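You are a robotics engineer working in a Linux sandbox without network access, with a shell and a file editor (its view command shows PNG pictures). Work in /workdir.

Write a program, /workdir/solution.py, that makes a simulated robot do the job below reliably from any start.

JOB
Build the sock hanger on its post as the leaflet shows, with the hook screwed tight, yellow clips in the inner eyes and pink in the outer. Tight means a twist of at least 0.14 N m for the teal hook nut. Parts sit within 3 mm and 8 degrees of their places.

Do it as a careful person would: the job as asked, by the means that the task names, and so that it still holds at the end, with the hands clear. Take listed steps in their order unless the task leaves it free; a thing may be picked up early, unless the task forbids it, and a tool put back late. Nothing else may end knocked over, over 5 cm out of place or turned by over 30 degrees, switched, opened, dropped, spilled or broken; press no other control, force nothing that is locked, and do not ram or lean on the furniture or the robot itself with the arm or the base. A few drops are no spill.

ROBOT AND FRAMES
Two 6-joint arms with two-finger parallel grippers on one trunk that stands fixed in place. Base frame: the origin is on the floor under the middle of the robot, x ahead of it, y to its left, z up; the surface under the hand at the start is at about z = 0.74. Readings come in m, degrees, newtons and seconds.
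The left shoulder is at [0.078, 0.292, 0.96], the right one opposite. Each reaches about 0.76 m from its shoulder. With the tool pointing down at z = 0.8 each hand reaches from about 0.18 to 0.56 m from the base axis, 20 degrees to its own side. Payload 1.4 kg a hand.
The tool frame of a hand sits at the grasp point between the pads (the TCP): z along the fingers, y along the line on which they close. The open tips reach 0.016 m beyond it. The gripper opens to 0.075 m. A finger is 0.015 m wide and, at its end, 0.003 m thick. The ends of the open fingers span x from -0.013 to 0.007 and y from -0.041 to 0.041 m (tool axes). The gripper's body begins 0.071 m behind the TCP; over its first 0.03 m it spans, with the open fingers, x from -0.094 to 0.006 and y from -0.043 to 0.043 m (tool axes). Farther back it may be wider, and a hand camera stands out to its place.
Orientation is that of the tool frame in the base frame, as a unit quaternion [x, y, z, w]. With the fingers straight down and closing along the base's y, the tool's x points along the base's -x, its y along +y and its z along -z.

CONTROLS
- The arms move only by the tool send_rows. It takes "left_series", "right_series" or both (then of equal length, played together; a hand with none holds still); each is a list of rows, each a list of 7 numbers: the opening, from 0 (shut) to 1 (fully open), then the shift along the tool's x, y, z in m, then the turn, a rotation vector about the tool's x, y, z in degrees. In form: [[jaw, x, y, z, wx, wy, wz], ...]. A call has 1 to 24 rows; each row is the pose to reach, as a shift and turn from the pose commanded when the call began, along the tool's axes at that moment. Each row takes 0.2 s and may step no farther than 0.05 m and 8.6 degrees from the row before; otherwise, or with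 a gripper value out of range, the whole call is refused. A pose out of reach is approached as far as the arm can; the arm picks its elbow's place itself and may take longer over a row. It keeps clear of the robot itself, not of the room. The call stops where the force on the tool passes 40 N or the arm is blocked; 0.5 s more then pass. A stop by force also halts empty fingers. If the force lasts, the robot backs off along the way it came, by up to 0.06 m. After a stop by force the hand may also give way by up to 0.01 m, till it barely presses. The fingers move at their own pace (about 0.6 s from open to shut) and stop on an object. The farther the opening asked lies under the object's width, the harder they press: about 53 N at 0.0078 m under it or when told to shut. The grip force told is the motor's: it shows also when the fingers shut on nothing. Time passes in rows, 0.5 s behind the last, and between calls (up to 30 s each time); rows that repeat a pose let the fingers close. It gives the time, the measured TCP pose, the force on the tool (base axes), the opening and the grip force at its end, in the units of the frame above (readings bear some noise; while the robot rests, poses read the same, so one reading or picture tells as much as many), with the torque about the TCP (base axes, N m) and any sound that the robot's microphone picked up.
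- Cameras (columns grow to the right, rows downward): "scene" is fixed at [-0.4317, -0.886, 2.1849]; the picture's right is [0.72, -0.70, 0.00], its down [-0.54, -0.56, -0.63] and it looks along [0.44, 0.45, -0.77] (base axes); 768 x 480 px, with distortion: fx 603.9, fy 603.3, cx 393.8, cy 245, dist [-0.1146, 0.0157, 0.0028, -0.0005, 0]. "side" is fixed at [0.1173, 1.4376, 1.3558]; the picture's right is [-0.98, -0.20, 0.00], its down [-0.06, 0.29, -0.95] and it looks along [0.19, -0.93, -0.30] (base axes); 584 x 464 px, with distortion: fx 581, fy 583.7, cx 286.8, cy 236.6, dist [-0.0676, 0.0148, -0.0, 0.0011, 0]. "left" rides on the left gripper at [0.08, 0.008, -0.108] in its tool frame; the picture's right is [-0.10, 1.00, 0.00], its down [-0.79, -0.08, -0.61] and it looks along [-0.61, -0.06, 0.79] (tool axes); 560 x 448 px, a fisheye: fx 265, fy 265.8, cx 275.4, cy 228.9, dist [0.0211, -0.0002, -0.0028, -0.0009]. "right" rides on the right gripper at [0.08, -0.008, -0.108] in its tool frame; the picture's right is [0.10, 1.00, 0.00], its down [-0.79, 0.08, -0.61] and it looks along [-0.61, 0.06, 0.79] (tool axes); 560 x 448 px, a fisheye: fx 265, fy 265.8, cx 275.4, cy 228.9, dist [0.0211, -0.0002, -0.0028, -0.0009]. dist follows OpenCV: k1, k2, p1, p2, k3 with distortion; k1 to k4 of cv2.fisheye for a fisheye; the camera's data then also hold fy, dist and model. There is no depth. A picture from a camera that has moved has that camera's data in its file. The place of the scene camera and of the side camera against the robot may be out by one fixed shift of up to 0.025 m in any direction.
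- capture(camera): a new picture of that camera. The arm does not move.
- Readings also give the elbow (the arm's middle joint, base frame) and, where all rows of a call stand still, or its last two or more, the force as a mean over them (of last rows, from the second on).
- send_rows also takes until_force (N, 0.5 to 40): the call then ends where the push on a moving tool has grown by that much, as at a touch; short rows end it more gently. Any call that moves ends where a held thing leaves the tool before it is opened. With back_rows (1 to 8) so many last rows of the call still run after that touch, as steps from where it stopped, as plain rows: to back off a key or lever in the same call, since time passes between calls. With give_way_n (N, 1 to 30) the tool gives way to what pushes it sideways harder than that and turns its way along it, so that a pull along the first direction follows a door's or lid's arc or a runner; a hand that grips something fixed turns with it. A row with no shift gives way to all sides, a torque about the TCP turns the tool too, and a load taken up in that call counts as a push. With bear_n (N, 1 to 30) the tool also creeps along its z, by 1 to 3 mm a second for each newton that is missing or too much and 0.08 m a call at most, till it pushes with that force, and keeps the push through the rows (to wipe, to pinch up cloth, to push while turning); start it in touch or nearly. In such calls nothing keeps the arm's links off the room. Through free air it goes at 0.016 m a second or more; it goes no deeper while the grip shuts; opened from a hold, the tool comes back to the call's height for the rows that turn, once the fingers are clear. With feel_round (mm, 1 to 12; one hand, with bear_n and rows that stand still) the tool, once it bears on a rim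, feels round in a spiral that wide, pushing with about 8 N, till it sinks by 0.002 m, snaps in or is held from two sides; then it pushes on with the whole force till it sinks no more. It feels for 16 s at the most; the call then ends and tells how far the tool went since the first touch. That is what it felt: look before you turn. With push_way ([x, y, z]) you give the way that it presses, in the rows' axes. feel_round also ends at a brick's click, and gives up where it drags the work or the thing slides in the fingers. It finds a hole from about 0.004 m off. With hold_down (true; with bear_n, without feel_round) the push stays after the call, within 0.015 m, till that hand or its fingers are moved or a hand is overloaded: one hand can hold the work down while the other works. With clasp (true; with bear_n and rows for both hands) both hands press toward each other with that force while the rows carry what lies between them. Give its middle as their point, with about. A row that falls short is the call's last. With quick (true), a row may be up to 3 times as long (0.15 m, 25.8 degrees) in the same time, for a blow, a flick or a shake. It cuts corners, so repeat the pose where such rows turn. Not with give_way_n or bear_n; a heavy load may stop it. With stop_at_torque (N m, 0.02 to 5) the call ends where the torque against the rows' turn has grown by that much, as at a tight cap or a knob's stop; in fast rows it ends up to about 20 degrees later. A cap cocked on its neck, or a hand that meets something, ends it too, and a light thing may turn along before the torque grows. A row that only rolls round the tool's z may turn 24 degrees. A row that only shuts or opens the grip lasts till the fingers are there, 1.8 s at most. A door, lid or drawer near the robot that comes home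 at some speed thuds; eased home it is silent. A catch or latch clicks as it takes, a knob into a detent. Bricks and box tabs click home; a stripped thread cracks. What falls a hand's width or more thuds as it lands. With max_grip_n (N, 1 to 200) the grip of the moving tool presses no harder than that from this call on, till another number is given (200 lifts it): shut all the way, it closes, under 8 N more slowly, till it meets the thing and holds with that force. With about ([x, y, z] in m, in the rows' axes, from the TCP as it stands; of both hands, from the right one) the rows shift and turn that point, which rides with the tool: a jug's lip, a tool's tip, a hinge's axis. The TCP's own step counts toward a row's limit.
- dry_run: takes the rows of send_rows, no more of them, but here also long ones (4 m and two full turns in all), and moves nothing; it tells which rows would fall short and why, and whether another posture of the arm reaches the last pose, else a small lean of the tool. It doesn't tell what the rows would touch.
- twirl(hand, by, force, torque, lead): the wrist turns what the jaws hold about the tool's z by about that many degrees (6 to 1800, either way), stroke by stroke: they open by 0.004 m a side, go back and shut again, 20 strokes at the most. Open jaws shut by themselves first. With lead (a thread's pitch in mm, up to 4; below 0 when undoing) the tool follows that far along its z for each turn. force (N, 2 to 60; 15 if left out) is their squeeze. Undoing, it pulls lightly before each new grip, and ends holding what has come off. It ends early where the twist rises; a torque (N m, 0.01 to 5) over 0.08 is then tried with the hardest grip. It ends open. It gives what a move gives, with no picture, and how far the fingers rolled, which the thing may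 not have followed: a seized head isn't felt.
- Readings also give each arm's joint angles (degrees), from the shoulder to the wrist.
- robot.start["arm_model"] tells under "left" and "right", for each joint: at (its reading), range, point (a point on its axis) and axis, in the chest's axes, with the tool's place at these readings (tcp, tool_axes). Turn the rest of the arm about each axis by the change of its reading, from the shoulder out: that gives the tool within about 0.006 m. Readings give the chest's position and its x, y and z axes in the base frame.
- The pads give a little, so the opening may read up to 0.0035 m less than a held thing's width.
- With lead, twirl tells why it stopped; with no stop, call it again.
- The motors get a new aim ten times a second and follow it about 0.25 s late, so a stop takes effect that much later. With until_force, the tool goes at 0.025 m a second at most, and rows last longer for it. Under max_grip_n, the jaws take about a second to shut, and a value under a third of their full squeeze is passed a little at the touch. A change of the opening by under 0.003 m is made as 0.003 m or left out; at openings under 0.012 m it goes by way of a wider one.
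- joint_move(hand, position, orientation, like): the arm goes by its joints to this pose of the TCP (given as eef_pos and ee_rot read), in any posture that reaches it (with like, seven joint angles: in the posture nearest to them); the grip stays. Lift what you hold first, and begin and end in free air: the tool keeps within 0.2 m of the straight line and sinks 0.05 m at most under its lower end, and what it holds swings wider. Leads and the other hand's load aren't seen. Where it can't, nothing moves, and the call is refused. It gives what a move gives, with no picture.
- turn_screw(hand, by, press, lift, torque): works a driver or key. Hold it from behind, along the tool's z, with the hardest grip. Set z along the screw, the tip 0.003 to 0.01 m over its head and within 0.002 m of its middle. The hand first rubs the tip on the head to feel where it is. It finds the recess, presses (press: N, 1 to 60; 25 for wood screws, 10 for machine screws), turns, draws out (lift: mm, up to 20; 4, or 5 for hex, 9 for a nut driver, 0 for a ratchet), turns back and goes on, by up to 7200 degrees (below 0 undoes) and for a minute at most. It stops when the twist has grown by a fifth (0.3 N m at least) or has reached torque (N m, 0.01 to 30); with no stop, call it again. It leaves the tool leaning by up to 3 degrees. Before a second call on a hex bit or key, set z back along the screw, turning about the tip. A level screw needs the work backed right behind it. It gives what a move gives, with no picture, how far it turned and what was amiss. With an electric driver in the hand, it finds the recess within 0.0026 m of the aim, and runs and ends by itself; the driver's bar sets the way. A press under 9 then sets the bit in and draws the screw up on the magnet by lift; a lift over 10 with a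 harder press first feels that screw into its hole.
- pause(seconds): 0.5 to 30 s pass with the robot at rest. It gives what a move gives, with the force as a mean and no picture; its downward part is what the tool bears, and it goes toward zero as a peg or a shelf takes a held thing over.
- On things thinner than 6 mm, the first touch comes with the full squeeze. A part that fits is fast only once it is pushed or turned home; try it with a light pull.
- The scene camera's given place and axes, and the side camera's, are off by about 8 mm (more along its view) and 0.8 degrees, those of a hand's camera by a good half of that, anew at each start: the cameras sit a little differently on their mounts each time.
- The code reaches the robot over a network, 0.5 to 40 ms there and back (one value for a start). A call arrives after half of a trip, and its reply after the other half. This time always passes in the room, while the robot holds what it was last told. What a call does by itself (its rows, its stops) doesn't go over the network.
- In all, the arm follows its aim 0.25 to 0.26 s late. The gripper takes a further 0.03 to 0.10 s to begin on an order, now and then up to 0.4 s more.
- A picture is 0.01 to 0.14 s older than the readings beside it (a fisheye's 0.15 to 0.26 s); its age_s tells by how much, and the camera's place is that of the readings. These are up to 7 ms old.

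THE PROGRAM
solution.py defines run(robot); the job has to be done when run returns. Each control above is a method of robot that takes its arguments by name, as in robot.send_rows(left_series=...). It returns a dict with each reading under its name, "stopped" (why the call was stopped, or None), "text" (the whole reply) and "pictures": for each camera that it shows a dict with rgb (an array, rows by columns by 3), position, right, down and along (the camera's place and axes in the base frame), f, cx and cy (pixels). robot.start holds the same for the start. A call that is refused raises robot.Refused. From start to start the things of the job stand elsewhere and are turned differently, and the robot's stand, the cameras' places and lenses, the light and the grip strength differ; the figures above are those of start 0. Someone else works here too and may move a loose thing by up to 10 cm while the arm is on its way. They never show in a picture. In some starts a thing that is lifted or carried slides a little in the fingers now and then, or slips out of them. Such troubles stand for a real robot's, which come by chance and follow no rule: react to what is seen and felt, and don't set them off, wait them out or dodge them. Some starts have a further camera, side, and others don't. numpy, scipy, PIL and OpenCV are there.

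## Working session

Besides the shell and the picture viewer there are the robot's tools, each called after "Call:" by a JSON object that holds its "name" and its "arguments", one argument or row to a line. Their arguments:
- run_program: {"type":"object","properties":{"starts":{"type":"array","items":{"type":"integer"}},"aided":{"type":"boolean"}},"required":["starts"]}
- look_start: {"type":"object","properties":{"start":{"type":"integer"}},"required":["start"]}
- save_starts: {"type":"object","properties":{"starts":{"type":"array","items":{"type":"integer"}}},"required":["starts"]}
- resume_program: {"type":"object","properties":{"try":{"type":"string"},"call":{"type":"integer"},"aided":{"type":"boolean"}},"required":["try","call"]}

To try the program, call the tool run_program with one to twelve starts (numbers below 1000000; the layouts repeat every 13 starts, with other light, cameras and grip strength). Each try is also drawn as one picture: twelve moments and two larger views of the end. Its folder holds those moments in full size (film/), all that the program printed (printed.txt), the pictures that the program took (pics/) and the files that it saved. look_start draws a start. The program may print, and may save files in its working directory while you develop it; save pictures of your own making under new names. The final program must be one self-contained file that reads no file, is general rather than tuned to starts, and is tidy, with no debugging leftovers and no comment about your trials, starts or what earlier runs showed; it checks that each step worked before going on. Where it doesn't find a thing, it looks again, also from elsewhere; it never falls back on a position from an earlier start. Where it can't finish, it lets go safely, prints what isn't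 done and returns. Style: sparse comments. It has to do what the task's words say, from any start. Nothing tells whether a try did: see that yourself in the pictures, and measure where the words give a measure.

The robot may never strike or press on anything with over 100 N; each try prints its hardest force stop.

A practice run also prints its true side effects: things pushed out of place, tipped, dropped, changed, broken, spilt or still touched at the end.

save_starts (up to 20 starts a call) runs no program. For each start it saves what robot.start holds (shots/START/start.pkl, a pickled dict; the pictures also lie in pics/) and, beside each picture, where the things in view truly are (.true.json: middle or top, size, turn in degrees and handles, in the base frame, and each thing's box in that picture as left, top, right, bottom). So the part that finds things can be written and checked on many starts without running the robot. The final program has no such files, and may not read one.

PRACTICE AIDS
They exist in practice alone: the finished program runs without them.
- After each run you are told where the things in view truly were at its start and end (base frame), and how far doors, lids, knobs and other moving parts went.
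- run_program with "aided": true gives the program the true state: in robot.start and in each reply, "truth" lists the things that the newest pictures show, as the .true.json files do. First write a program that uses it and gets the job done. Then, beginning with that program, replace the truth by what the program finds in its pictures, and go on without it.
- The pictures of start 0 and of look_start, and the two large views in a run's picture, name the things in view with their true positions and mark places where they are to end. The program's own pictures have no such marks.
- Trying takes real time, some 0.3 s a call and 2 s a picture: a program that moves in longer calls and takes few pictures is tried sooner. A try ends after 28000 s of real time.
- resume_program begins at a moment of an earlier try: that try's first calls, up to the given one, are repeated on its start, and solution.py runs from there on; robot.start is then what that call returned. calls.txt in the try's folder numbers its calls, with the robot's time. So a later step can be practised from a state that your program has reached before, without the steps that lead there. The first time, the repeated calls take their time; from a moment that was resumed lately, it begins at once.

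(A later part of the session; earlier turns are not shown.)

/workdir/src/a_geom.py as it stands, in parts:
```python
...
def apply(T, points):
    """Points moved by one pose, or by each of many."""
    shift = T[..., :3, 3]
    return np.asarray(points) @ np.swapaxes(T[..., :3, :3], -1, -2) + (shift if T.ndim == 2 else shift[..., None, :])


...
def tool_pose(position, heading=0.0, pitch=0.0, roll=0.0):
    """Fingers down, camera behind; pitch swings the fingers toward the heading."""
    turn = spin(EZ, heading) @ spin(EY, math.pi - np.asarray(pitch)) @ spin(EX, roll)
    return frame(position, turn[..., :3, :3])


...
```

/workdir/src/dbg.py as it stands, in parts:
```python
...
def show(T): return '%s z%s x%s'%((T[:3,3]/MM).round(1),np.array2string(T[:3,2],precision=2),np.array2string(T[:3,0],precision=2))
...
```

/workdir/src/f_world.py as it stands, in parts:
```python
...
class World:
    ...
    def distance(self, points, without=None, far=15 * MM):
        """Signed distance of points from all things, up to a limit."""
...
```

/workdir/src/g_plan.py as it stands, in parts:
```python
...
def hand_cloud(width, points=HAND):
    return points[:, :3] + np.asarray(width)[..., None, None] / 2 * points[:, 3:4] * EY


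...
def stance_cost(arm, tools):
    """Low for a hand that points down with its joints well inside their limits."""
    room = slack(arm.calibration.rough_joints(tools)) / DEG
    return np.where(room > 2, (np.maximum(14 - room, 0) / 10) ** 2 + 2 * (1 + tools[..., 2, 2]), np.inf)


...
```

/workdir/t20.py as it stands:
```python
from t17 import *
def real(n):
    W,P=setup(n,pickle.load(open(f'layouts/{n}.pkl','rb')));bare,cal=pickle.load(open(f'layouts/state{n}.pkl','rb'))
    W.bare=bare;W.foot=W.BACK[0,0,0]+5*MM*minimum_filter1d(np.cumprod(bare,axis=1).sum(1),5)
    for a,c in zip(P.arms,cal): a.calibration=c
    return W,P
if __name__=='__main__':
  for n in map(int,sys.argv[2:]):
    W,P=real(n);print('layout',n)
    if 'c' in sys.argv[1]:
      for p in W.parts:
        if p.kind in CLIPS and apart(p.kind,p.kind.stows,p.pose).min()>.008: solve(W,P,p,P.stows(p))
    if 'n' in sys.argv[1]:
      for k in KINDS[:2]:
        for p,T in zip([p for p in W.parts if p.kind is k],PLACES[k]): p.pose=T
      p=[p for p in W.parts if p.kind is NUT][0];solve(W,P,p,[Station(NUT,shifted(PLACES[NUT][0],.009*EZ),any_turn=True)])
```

```bash
cd /workdir; cat > t21.py <<'E'
from t20 import *
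rng=np.random.default_rng(0)
LIMITS[2,0]=22*DEG;LIMITS[3]=np.radians([-88,88])
def brute(W,P,p,N=60000):
    a=P.arms[1];T=p.pose;ax=math.atan2(T[1,2],T[0,2])
    z=rng.uniform(-57,11,N);r=np.where(z>-3,10.8,np.where(z>-12,8.2,5.5));sk=rng.uniform(-60,60,N)*DEG
    pitch=rng.uniform(-30,75,N)*DEG;roll=rng.uniform(-35,35,N)*DEG
    R=tool_pose(np.zeros(3),ax+sk+np.pi*rng.integers(2,size=N),pitch,roll)
    w=(2*r/np.cos(sk)+12*abs(np.tan(sk))+6)*MM
    tips=np.stack([apply(R,[[x,0,16*MM]])[:,0]+s*R[:,:3,1]*w[:,None]/2 for x in(-.004,.007) for s in(-1,1)],1)
    c=apply(T,np.c_[0*z,0*z,z*MM]);mid=tips.mean(1)+R[:,:3,2]*-.003
    pos=c-mid;pos[:,2]=.7505-tips[...,2].min(1)+abs(np.sin(roll))*.003;R[:,:3,3]=pos
    ok=(abs(np.sin(roll))*w<(r*MM*1.1))&(w<.06)
    ok&=np.isfinite(stance_cost(a,R));i=np.nonzero(ok)[0]
    ok2=(apply(R[i],hand_cloud(w[i],HAND_CORNERS))[...,2]-HAND_CORNERS[:,4]).min(1)>.7495;i=i[ok2][:3000]
    room=np.concatenate([np.minimum(W.distance(apply(R[j],hand_cloud(w[j])),p,.012)-HAND[:,4],np.where(HAND[:,2]>.01,9,9)).__array__().min(1,initial=9,where=HAND[:,2]<.008) for j in np.array_split(i,10)])
    g=i[room>.001];out=''
    for lim in (10,25,40,60):
        k=g[abs(sk[g])<lim*DEG];out+=' <%d:%d'%(lim,len(k))
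    if len(g):
        k=g[np.argmin(abs(sk[g]))];out+=' z%.0f sk%.0f p%.0f r%.0f'%(z[k],sk[k]/DEG,pitch[k]/DEG,roll[k]/DEG)
    print('  ',show(T)[:42],len(i),out)
for n in map(int,sys.argv[1:]):
    W,P=real(n);print(n);allp=W.parts
    for p in allp:
        if p.kind in CLIPS and p.pose[2,2]<.5:
            W.parts=allp;brute(W,P,p)
            W.parts=[q for q in allp if q is p or q.pose[2,2]<.5];brute(W,P,p)
E
(python3 t21.py 1 2 3 > /tmp/a.txt &  python3 t21.py 5 6 8 11 > /tmp/b.txt; wait); cat /tmp/a.txt /tmp/b.txt | grep -v "hanger arm" | sed 's/  */ /g'
```

```text
1
 [ 21.3 -360.6 759. ] z[-0.87 0.46 0.15 2100 <10:0 <25:0 <40:0 <60:1 z2 sk-51 p20 r-10
 [ 21.3 -360.6 759. ] z[-0.87 0.46 0.15 2143 <10:0 <25:0 <40:0 <60:1 z1 sk-52 p21 r-8
2
 [ 5.9 -350.1 758.7] z[0.71 0.69 0.11] x 3000 <10:21 <25:40 <40:62 <60:72 z-38 sk-0 p8 r-14
 [ 5.9 -350.1 758.7] z[0.71 0.69 0.11] x 3000 <10:29 <25:69 <40:100 <60:124 z-47 sk0 p-1 r-2
 [-66.8 -87.8 759.4] z[0.89 0.44 0.1 ] x[-0 3000 <10:124 <25:328 <40:604 <60:863 z-53 sk-0 p45 r-14
 [-66.8 -87.8 759.4] z[0.89 0.44 0.1 ] x[-0 3000 <10:131 <25:324 <40:575 <60:841 z-24 sk0 p12 r-14
 [-107.5 -320.8 759.4] z[ 0.48 -0.87 0.11 3000 <10:41 <25:88 <40:108 <60:135 z-15 sk-0 p48 r-16
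 [-107.5 -320.8 759.4] z[ 0.48 -0.87 0.11 3000 <10:51 <25:83 <40:114 <60:141 z-45 sk-0 p24 r-13
 [ 40.7 -219.9 759.5] z[-0.8 -0.59 0.13 3000 <10:47 <25:101 <40:171 <60:239 z-56 sk0 p10 r12
 [ 40.7 -219.9 759.5] z[-0.8 -0.59 0.13 3000 <10:44 <25:110 <40:157 <60:229 z-56 sk0 p22 r19
3
 [ -62.5 -183.2 759.4] z[0.52 0.84 0.15] x 3000 <10:19 <25:56 <40:74 <60:78 z7 sk-0 p-28 r-1
 [ -62.5 -183.2 759.4] z[0.52 0.84 0.15] x 3000 <10:22 <25:61 <40:83 <60:86 z8 sk-0 p-19 r7
 [ 32.5 -203.8 760.2] z[-0.22 -0.97 0.12 3000 <10:22 <25:68 <40:120 <60:165 z-40 sk-0 p6 r-9
 [ 32.5 -203.8 760.2] z[-0.22 -0.97 0.12 3000 <10:25 <25:68 <40:124 <60:155 z-45 sk-0 p-3 r17
 [ -64.7 -343. 758. ] z[0.23 0.96 0.13] x 3000 <10:1 <25:2 <40:2 <60:6 z-3 sk6 p1 r18
 [ -64.7 -343. 758. ] z[0.23 0.96 0.13] x 3000 <10:5 <25:10 <40:11 <60:17 z-4 sk0 p4 r-20
5
 [-141. -194.3 759.7] z[-0.86 0.5 0.12 3000 <10:82 <25:212 <40:296 <60:401 z7 sk0 p31 r6
 [-141. -194.3 759.7] z[-0.86 0.5 0.12 3000 <10:80 <25:203 <40:304 <60:406 z6 sk0 p35 r-7
 [ 19. -305.5 759.2] z[-0.99 0.07 0.14 3000 <10:12 <25:20 <40:20 <60:20 z-44 sk1 p20 r19
 [ 19. -305.5 759.2] z[-0.99 0.07 0.14 3000 <10:10 <25:21 <40:23 <60:23 z-53 sk1 p22 r4
6
 [ -48.2 -308.4 759. ] z[0.87 0.48 0.13] x 3000 <10:0 <25:1 <40:4 <60:6 z-1 sk-22 p19 r-7
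 [ -48.2 -308.4 759. ] z[0.87 0.48 0.13] x 3000 <10:0 <25:4 <40:5 <60:9 z5 sk-11 p20 r-6
 [-138.2 -348.4 759.8] z[-0.96 0.26 0.12 3000 <10:67 <25:199 <40:352 <60:434 z11 sk0 p26 r11
 [-138.2 -348.4 759.8] z[-0.96 0.26 0.12 3000 <10:64 <25:227 <40:360 <60:421 z-11 sk-0 p39 r1
8
 [ 69.8 -293.7 758.9] z[ 0.83 -0.55 0.09 3000 <10:0 <25:14 <40:23 <60:29 z10 sk15 p25 r4
 [ 69.8 -293.7 758.9] z[ 0.83 -0.55 0.09 3000 <10:2 <25:14 <40:22 <60:26 z10 sk7 p27 r6
 [ -59.2 -232.8 758.7] z[0.49 0.86 0.13] x 3000 <10:4 <25:9 <40:9 <60:9 z-10 sk1 p26 r14
 [ -59.2 -232.8 758.7] z[0.49 0.86 0.13] x 3000 <10:2 <25:12 <40:12 <60:12 z2 sk-1 p31 r6
11
 [ -88.5 -252. 759.6] z[-0.95 0.29 0.11 3000 <10:1 <25:7 <40:11 <60:12 z-50 sk7 p26 r10
 [ -88.5 -252. 759.6] z[-0.95 0.29 0.11 3000 <10:11 <25:15 <40:17 <60:17 z-56 sk-1 p32 r19
```

```bash
cd /workdir; ls; wc -l src/*.py
```

```text
ba.py
cal.pkl
dims.json
dims.py
finger.json
finger2.json
layouts
mock.py
mont.py
mounts.pkl
pics
poses4.pkl
runs
shots
solution.py
src
start0
t1.py
t10.py
t11.py
t12.py
t13.py
t14.py
t15.py
t16.py
t17.py
t18.py
t19.py
t2.py
t20.py
t21.py
t3.py
t4.py
t5.py
t5h.py
t6.py
t7.py
t8.py
t9.py
u.py
v
  168 src/a_geom.py
  162 src/b_solids.py
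  125 src/c_models.py
  251 src/d_view.py
   11 src/dbg.py
  156 src/e_arm.py
  214 src/f_world.py
  301 src/g_plan.py
  134 src/h_job.py
 1522 total
```

```bash
cd /workdir/src; cat a_geom.py b_solids.py c_models.py
```

```text
import itertools
import math
from collections import namedtuple

import cv2
import numpy as np
from scipy.linalg import block_diag
from scipy.ndimage import minimum_filter1d
from scipy.spatial import ConvexHull
from scipy.spatial.transform import Rotation

MM = 0.001
DEG = math.pi / 180
EX, EY, EZ = np.eye(3)
HANDS = ("left", "right")


# ---------------------------------------------------------------- frames

def unit(v):
    return v / np.maximum(np.linalg.norm(v, axis=-1, keepdims=True), 1e-12)


def rot(vector):
    return Rotation.from_rotvec(vector).as_matrix()


def rotvec(matrix):
    return Rotation.from_matrix(matrix).as_rotvec()


def frame(position=(0, 0, 0), rotation=np.eye(3)):
    position, rotation = np.asarray(position, float), np.asarray(rotation, float)
    T = np.zeros(np.broadcast_shapes(position.shape[:-1], rotation.shape[:-2]) + (4, 4))
    T[..., :3, :3], T[..., :3, 3], T[..., 3, 3] = rotation, position, 1
    return T


def skew(v):
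    return np.array([[0, -v[2], v[1]], [v[2], 0, -v[0]], [-v[1], v[0], 0]])


def spin(axis, angle):
    angle, K = np.asarray(angle, float)[..., None, None], skew(axis)
    return frame(rotation=np.eye(3) + np.sin(angle) * K + (1 - np.cos(angle)) * (K @ K))


def inv(T):
    back = np.swapaxes(T[..., :3, :3], -1, -2)
    return frame(-(back @ T[..., :3, 3:])[..., 0], back)


def apply(T, points):
    """Points moved by one pose, or by each of many."""
    shift = T[..., :3, 3]
    return np.asarray(points) @ np.swapaxes(T[..., :3, :3], -1, -2) + (shift if T.ndim == 2 else shift[..., None, :])


def nudged(T, step):
    """T shifted and turned about its own origin, along the outer axes."""
    return frame(T[..., :3, 3] + step[..., :3], rot(step[..., 3:]) @ T[..., :3, :3])


def gap(T, start):
    """The step for which nudged(start, step) is T."""
    return np.r_[T[:3, 3] - start[:3, 3], rotvec(T[:3, :3] @ start[:3, :3].T)]


def shifted(T, shift):
    return frame(T[..., :3, 3] + shift, T[..., :3, :3])


def lever(offset):
    """Turns a step about one point into the same step about a point that far from it."""
    return np.block([[np.eye(3), -skew(offset)], [np.zeros((3, 3)), np.eye(3)]])


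def spread(shift, turn):
    """Covariance of a pose from its deviations in mm and degrees."""
    return np.diag(np.r_[np.ones(3) * shift * MM, np.ones(3) * turn * DEG] ** 2)


def along(axis, side=None):
    z = unit(np.asarray(axis, float))
    if side is None:
        side = EX if abs(z[0]) < 0.9 else EY
    x = unit(side - z * (side @ z))
    return np.column_stack([x, np.cross(z, x), z])


def tool_pose(position, heading=0.0, pitch=0.0, roll=0.0):
    """Fingers down, camera behind; pitch swings the fingers toward the heading."""
    turn = spin(EZ, heading) @ spin(EY, math.pi - np.asarray(pitch)) @ spin(EX, roll)
    return frame(position, turn[..., :3, :3])


def wrap(angle):
    return (angle + math.pi) % (2 * math.pi) - math.pi


# ---------------------------------------------------------------- kinematics

SHOULDER = {"left": np.array([0.06, 0.3, 0.96]), "right": np.array([0.06, -0.3, 0.96])}
AXES = np.array([EZ, EY, EY, EY, EX, EZ])
LINKS = np.array([[0.02, 0, 0], [0, 0, 0.264], [-0.06, 0, 0.245], [0, 0, 0.074], [0, 0, 0],
                  [0.044, 0, 0.1663]])
LIMITS = np.radians([[-110, 110], [-60, 115], [30, 170], [-86, 86], [-80, 80], [-116, 116]])


def chain(hand, q):
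    """Frames at the six joints and at the TCP."""
    q = np.asarray(q)
    frames = [frame(SHOULDER[hand] + np.zeros(q.shape[:-1] + (3,)))]
    for i in range(6):
        frames.append(frames[-1] @ spin(AXES[i], q[..., i]) @ frame(LINKS[i]))
    return frames


def forward(hand, q):
    return chain(hand, q)[-1]


def jacobian(hand, q):
    frames = chain(hand, q)
    axes = np.array([F[:3, :3] @ axis for F, axis in zip(frames, AXES)])
    levers = frames[-1][:3, 3] - np.array([F[:3, 3] for F in frames[:6]])
    return np.hstack([np.cross(axes, levers), axes]).T


def inverse(hand, T):
    """Joint angles for TCP poses; out of reach, the elbow comes out straight."""
    R = T[..., :3, :3]
    wrist = T[..., :3, 3] - R @ LINKS[5] - SHOULDER[hand]
    swing = np.arctan2(wrist[..., 1], wrist[..., 0])
    R = spin(EZ, -swing)[..., :3, :3] @ R
    pitch = np.arctan2(R[..., 0, 2], R[..., 2, 2]) % (2 * math.pi)
    out = np.hypot(wrist[..., 0], wrist[..., 1]) - LINKS[0, 0] - LINKS[3, 2] * np.sin(pitch)
    up = wrist[..., 2] - LINKS[3, 2] * np.cos(pitch)
    upper, fore = np.linalg.norm(LINKS[1:3], axis=1)
    bend = np.arccos(np.clip((out ** 2 + up ** 2 - upper ** 2 - fore ** 2) / (2 * upper * fore), -1, 1))
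    lift = np.arctan2(out, up) - np.arctan2(fore * np.sin(bend), upper + fore * np.cos(bend))
    elbow = bend + math.atan2(-LINKS[2, 0], LINKS[2, 2])
    return np.stack([swing, lift, elbow, pitch - lift - elbow, -np.arcsin(np.clip(R[..., 1, 2], -1, 1)),
                     np.arctan2(R[..., 1, 0], R[..., 1, 1])], axis=-1)


def slack(q):
    """Angle left to the nearest joint limit."""
    return np.minimum(q - LIMITS[:, 0], LIMITS[:, 1] - q).min(axis=-1)


def weight_torques(hand, q):
    frames = chain(hand, q)
    origins = [F[:3, 3] for F in frames]
    masses = [(1, 1.3, (origins[1] + origins[2]) / 2), (2, 1.0, (origins[2] + origins[3]) / 2),
              (3, 0.45, origins[4]), (5, 0.9, apply(frames[6], [-0.044, 0, -0.1]))]
    moments = [sum(mass * (centre - origins[j]) for link, mass, centre in masses if link >= j) for j in range(6)]
    return np.array([frames[j][:3, :3] @ AXES[j] @ skew(9.81 * EZ) @ moments[j] for j in range(6)])


def read_joints(reply, hand):
    """Joint angles, sharpened by the finer reading of the TCP."""
    q = np.radians(np.delete(reply[hand + "_joint angles"], 2)) - [0, 0, 0, 0, math.pi / 2, 0]
    if hand == "left":
        q *= [-1, 1, 1, 1, -1, -1]
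    J = jacobian(hand, q)[:3]
    miss = reply[hand + "_eef_pos"] - forward(hand, q)[:3, 3]
    return q + J.T @ np.linalg.solve(J @ J.T + 0.1 ** 2 * np.eye(3), miss)
from a_geom import *


# ---------------------------------------------------------------- solids

ROOM, GREY, WOOD, WHITE, TEAL, YELLOW, PINK, BLACK, STEEL = range(9)
PLANES = 10


class Solid:
    """A convex hull or a tube, with samples of its edges: point, tangent and both faces' normals."""

    def __init__(self, colour, edges, centre, radius, planes=None, tube=None, place=np.eye(4)):
        self.colour, self.edges, self.centre, self.radius = colour, edges, centre, radius
        self.planes = np.zeros((PLANES, 4)) if planes is None else planes
        self.tube = np.zeros(3) if tube is None else tube
        self.place, self.back = place, inv(place)

    def distance(self, points):
        if not self.tube[0]:
            return (points @ self.planes[:, :3].T + self.planes[:, 3]).max(1)
        local = apply(self.back, points)
        radius = np.hypot(local[:, 0], local[:, 1])
        out = np.maximum(radius - self.tube[0], self.tube[1] - radius if self.tube[1] else -1)
        up = abs(local[:, 2]) - self.tube[2]
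        return np.where((out > 0) & (up > 0), np.hypot(out, up), np.maximum(out, up))


def fractions(count):
    return (np.arange(count) + 0.5) / count


def hull(colour, corners, step=4 * MM):
    corners = np.asarray(corners, float)
    shell = ConvexHull(corners)
    edges = []
    for i, j in zip(*np.nonzero(shell.neighbors > np.arange(len(shell.neighbors))[:, None])):
        first, second = shell.equations[i, :3], shell.equations[shell.neighbors[i, j], :3]
        if first @ second < 0.99999:
            a, b = corners[np.delete(shell.simplices[i], j)]
            for f in fractions(max(1, round(np.linalg.norm(b - a) / step))):
                edges.append([a + f * (b - a), unit(b - a), first, second])
    planes = np.unique(shell.equations.round(7) + 0.0, axis=0)
    planes = planes[np.minimum(np.arange(PLANES), len(planes) - 1)]
    centre = (corners.min(0) + corners.max(0)) / 2
    return Solid(colour, np.array(edges), centre, np.linalg.norm(corners - centre, axis=1).max(), planes=planes)


def box(colour, xs, ys, zs, place=np.eye(4), step=4 * MM):
    return hull(colour, apply(place, np.array(list(itertools.product(xs, ys, zs))) * MM), step)


def tube(colour, start, end, radius, bore=0.0, rims=True):
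    start, end, radius, bore = np.array(start) * MM, np.array(end) * MM, radius * MM, bore * MM
    half = np.linalg.norm(end - start) / 2
    place = frame((start + end) / 2, along(end - start))

    def spoke(angle):
        return np.array([math.cos(angle), math.sin(angle), 0])

    edges = []
    for r, out in ((radius, 1), (bore, -1)) if rims else ():
        for angle in 2 * math.pi * fractions(max(12, round(r * 2500))) if r else ():
            for z in (-1, 1):
                edges.append([r * spoke(angle) + z * half * EZ, spoke(angle + math.pi / 2), z * EZ, out * spoke(angle)])
    for angle in 2 * math.pi * fractions(36):
        for f in fractions(max(1, round(half / (1.5 * MM)))):
            edges.append([radius * spoke(angle) + (2 * f - 1) * half * EZ, EZ,
                          spoke(angle - 5 * DEG), spoke(angle + 5 * DEG)])
    edges = np.array(edges) @ place[:3, :3].T
    edges[:, 0] += place[:3, 3]
    return Solid(colour, edges, place[:3, 3], math.hypot(radius, half), tube=np.array([radius, bore, half]), place=place)


def upright(colour, x, y, low, high, radius, bore=0.0):
    return tube(colour, (x, y, low), (x, y, high), radius, bore)


def within(points, low, high):
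    found = np.nonzero((points[:, 1] > low[1]) & (points[:, 1] < high[1]))[0]
    rest = points[found]
    return found[(rest[:, 0] > low[0]) & (rest[:, 0] < high[0]) & (rest[:, 2] > low[2]) & (rest[:, 2] < high[2])]


def thinned(points, count):
    """So many of the points, spread as evenly as they can be."""
    chosen, room = [0], np.full(len(points), np.inf)
    while len(chosen) < count:
        room = np.minimum(room, np.linalg.norm(points - points[chosen[-1]], axis=1))
        chosen.append(room.argmax())
    return points[chosen]


class Shape:
    """Solids that make up one rigid thing."""

    def __init__(self, solids):
        self.solids = solids
        self.edges = np.concatenate([s.edges for s in solids])
        self.edge_colour = np.concatenate([np.full(len(s.edges), s.colour) for s in solids])
        for name in ("colour", "centre", "radius", "planes", "tube", "place"):
            setattr(self, name, np.array([getattr(s, name) for s in solids]))
        self.bounds = np.array([[s.edges[:, 0].min(0), s.edges[:, 0].max(0)] for s in solids])
        self.low, self.high = self.bounds[:, 0].min(0), self.bounds[:, 1].max(0)

    def distance(self, points, far=15 * MM):
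        """Signed distance of points from the shape, up to a limit."""
        result = np.full(len(points), far)
        near = within(points, self.low - far, self.high + far)
        for solid, (low, high) in zip(self.solids, self.bounds) if len(near) else ():
            close = near[within(points[near], low - far, high + far)]
            result[close] = np.minimum(result[close], solid.distance(points[close]))
        return result


class Scene:
    """Shapes at their poses, for casting rays."""

    def __init__(self, items):
        self.items = items
        self.owner = np.concatenate([np.full(len(shape.colour), i) for i, (shape, _) in enumerate(items)])
        self.centre = np.concatenate([apply(T, shape.centre) for shape, T in items])
        self.local = inv(np.concatenate([T @ shape.place for shape, T in items]))
        for name in ("colour", "radius", "planes", "tube"):
            setattr(self, name, np.concatenate([getattr(shape, name) for shape, _ in items]))

    def cast(self, eye, rays):
        """For each ray: the distance, colour and item of the first hit."""
        offset = self.centre - eye
        reach = rays @ offset.T
        near = ((offset ** 2).sum(1) - reach ** 2 < self.radius ** 2) & (reach > -self.radius)
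        ray, solid = np.nonzero(near)
        origin = (self.local[:, :3, :3] @ eye + self.local[:, :3, 3])[solid]
        way = np.einsum("nij,nj->ni", self.local[solid, :3, :3], rays[ray])
        is_tube = self.tube[solid, 0] > 0
        distance = np.empty(len(ray))
        distance[is_tube] = hit_tubes(origin[is_tube], way[is_tube], self.tube[solid[is_tube]])
        distance[~is_tube] = hit_hulls(origin[~is_tube], way[~is_tube], self.planes[solid[~is_tube]])
        depth, colour, owner = np.full(len(rays), np.inf), np.full(len(rays), ROOM), np.full(len(rays), -1)
        np.minimum.at(depth, ray, distance)
        first = np.isfinite(distance) & (distance == depth[ray])
        colour[ray[first]], owner[ray[first]] = self.colour[solid[first]], self.owner[solid[first]]
        return depth, colour, owner


def hit_hulls(origin, way, planes):
    height = np.einsum("nkj,nj->nk", planes[..., :3], origin) + planes[..., 3]
    slope = np.einsum("nkj,nj->nk", planes[..., :3], way) + 1e-12
    t = -height / slope
    enter, leave = np.where(slope < 0, t, -np.inf).max(1), np.where(slope > 0, t, np.inf).min(1)
    return np.where((enter < leave) & (enter > 0), enter, np.inf)


def hit_tubes(origin, way, size):
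    a = (way[:, :2] ** 2).sum(1) + 1e-12
    middle = -(origin[:, :2] * way[:, :2]).sum(1) / a
    miss = (origin[:, :2] ** 2).sum(1) - a * middle ** 2
    outer, inner = np.sqrt(np.maximum(size[:, :2].T ** 2 - miss, 0) / a)
    ends = (np.array([[-1], [1]]) * size[:, 2] - origin[:, 2]) / (way[:, 2] + 1e-12)
    enter, leave = np.maximum(middle - outer, ends.min(0)), np.minimum(middle + outer, ends.max(0))
    enter = np.where(abs(enter - middle) < inner, middle + inner, enter)
    return np.where((enter < leave) & (enter > 0), enter, np.inf)
from b_solids import *


# ---------------------------------------------------------------- the kit, in mm from the floor under the hub

TABLE_TOP, MAT_TOP, RAIL_TOP, DECK = 740, 749, 759, 817
SLOTS = np.radians([45, -45, 135, -135])
RACKS, RACK_HOLES = (-95, 15), (-205, -259, -313, -367)
PEG, INNER_EYE, OUTER_EYE = 20.5, 54.5, 114.5
ARM_THICK, DISC_THICK, STUD_TOP = 10, 8, 847
RING, RING_HEIGHT = 19.9, 55.7


def board_shape():
    solids = [box(WOOD, (-170, 130), (-410, 410), (TABLE_TOP, MAT_TOP - 0.4), step=9 * MM),
              box(GREY, (-165, 125), (-405, 405), (MAT_TOP - 0.5, MAT_TOP), step=9 * MM),
              box(WOOD, (-20, 20), (-20, 20), (MAT_TOP, 811)),
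              upright(WOOD, 65, 335, MAT_TOP, 760, 3.5), upright(WOOD, 65, 235, MAT_TOP, 765, 3.5)]
    solids += [box(WOOD, (99, 111), (-5, 5), (MAT_TOP, DECK), spin(EZ, angle)) for angle in SLOTS]
    solids += [box(WOOD, (x - 4, x + 4), (175, 395), (MAT_TOP, RAIL_TOP), step=6 * MM) for x in (-118, -28)]
    for x in RACKS:
        solids.append(box(WOOD, (x - 14, x + 14), (-397, -175), (DECK - 8, DECK), step=6 * MM))
        solids += [box(WOOD, (x - 14, x + 14), (y, y + 10), (MAT_TOP, DECK - 8)) for y in (-397, -185)]
    return Shape(solids)


def hub_shape():
    solids = [upright(WHITE, 0, 0, 811, DECK, 29), upright(STEEL, 0, 0, DECK, STUD_TOP, 4)]
    solids += [upright(WHITE, PEG * math.cos(angle), PEG * math.sin(angle), DECK, 824, 2.7) for angle in SLOTS]
    wall = [(7.6, 7.6)] + [(29 * math.cos(a), 29 * math.sin(a)) for a in np.linspace(15.2, 74.8, 7) * DEG]
    wall = np.array([(x, y, z) for x, y in wall for z in (DECK, 826)]) * MM
    return Shape(solids + [hull(WHITE, apply(spin(EZ, angle), wall)) for angle in SLOTS])


def arm_shape():
    """The origin lies under the root hole, x runs to the eyes."""
    wide, high = (-7, 7), (0, ARM_THICK)
    return Shape([box(TEAL, (-7.5, -3.3), wide, high), upright(TEAL, 0, 0, *high, 5, 3.3),
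                  box(TEAL, (-3.3, 3.3), (3.3, 7), high), box(TEAL, (-3.3, 3.3), (-7, -3.3), high),
                  box(TEAL, (3.3, INNER_EYE - 8.6), wide, high), upright(TEAL, INNER_EYE, 0, *high, 13, 8.6),
                  box(TEAL, (INNER_EYE + 8.6, OUTER_EYE - 8.6), wide, high), upright(TEAL, OUTER_EYE, 0, *high, 13, 8.6)])


def disc_shape():
    """Its rim lies in shade and looks grey."""
    return Shape([upright(WHITE, 0, 0, DISC_THICK - 0.4, DISC_THICK, 28.5, 5), upright(GREY, 0, 0, 0, DISC_THICK - 0.4, 28.5, 5)])


def clip_shape(colour):
    """The origin lies under the head."""
    peg = [(x * wide, y * 4.3, z) for wide, z in ((6.2, -10), (4, -60)) for x in (-1, 1) for y in (-1, 1)]
    return Shape([upright(colour, 0, 0, 0, 13.5, 10.8), upright(colour, 0, 0, -10, 0, 8.2), hull(colour, np.array(peg) * MM)])


def nut_shape():
    """The origin lies under the bore, the hook opens toward x."""
    bend = [(RING * math.cos(a), 0, RING_HEIGHT + RING * math.sin(a)) for a in np.linspace(218.5, -10, 13) * DEG]
    path = [(0, 0, 20), (0, 0, 29.8)] + bend
    return Shape([upright(TEAL, 0, 0, 0, 17.5, 13.8), upright(TEAL, 0, 0, 17.5, 20, 11.5)]
                 + [tube(TEAL, a, b, 3.5, rims=b is path[-1]) for a, b in zip(path, path[1:])])


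# Cross-sections of a finger: z, x of its front edge, y of its pad at that edge and at the back, y of its outer face.
FINGER = np.array([(16, -3.9, 0.3, 0.25, 2.8), (8, -9.4, -0.1, 0.25, 4.25), (-2, -18.7, 0.2, 0.4, 5.95),
                   (-11, -26.3, 0.7, 0.9, 7.4), (-23, -40.4, 2.1, 1.6, 12.15), (-34, -67, 1.3, 2.3, 16.7),
                   (-44, -90, 0.3, 2.9, 20.8), (-56, -90, 3, 3.6, 25.35)])


def finger_shape(side):
    cuts = [[(front, side * pad, z), (front, side * (pad + 2), z), (7.15 - z / 110, side * heel, z),
             (7.15 - z / 110, side * outer, z)] for z, front, pad, heel, outer in FINGER]
    return Shape([hull(BLACK, np.array(a + b) * MM, 2 * MM) for a, b in zip(cuts, cuts[1:])])


BOARD, HUB = board_shape(), hub_shape()
TABLE = Shape([box(WOOD, (-225, 420), (-515, 515), (700, TABLE_TOP), step=20 * MM)])
FIXED = [(BOARD, np.eye(4)), (HUB, np.eye(4)), (TABLE, np.eye(4))]
FINGERS = {side: finger_shape(side) for side in (1, -1)}
PALM = Shape([box(BLACK, (-94, 11), (-70, 70), (-200, -53), step=20 * MM)])


def gripper_items(tool, width):
    return [(shape, tool @ frame(side * width / 2 * EY)) for side, shape in FINGERS.items()] + [(PALM, tool)]


def placed(x, y, z, turn=0.0):
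    return frame(np.array([x, y, z]) * MM) @ spin(EZ, turn)


def resting(height, tilt=0, roll=0):
    return placed(0, 0, height) @ spin(EX, tilt * DEG) @ spin(EZ, roll * DEG)


def turns(count):
    return spin(EZ, np.arange(count) * 2 * math.pi / count)


class Kind:
    """A sort of loose part: its shape, the ways it can lie, where it can be stowed, and the turns that don't change it."""

    def __init__(self, name, count, shape, rests, stows, symmetries):
        self.name, self.count, self.shape, self.colour = name, count, shape, shape.colour[0]
        self.rests, self.stows, self.symmetries = np.array(rests), np.array(stows), np.array(symmetries)
        self.round = len(symmetries) > 2
        cloud = np.random.default_rng(0).uniform(shape.low, shape.high, (20000, 3))
        depth = -shape.distance(cloud)
        self.core, self.centre = thinned(cloud[depth > 1.2 * MM], 60), cloud[depth > 0].mean(0)
        edges = shape.edges[:, 0]
        self.skin = thinned(edges[shape.distance(edges) > -0.3 * MM], 220)


ARM = Kind("hanger arm", 4, arm_shape(), [resting(0)],
           [placed(x, y, RAIL_TOP, turn) for x, turn in ((-135, 0), (-11, math.pi)) for y in np.arange(199, 380, 28.5)],
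           [np.eye(4), resting(ARM_THICK, 180)])
DISC = Kind("clamp disc", 1, disc_shape(), [resting(0)], [placed(65, 235, 757)], turns(24))
NUT = Kind("hook nut", 1, nut_shape(), [resting(0), resting(16.5, 102), resting(16.5, -102)],
           [placed(65, 335, MAT_TOP)], [np.eye(4)])
CLIPS = [Kind(f"{name} clip", 4, clip_shape(colour), [resting(10.2, 84), resting(10.2, 84, 90)],
              [placed(x, y, DECK, math.pi / 2) for x in RACKS for y in RACK_HOLES], turns(24))
         for name, colour in (("yellow", YELLOW), ("pink", PINK))]
KINDS = [ARM, DISC, NUT] + CLIPS

ARM_PLACES = spin(EZ, SLOTS) @ placed(PEG, 0, DECK)
PLACES = {ARM: ARM_PLACES, DISC: placed(0, 0, DECK + ARM_THICK)[None], NUT: placed(0, 0, DECK + ARM_THICK + DISC_THICK)[None],
          CLIPS[0]: ARM_PLACES @ placed(INNER_EYE, 0, ARM_THICK), CLIPS[1]: ARM_PLACES @ placed(OUTER_EYE, 0, ARM_THICK)}
```

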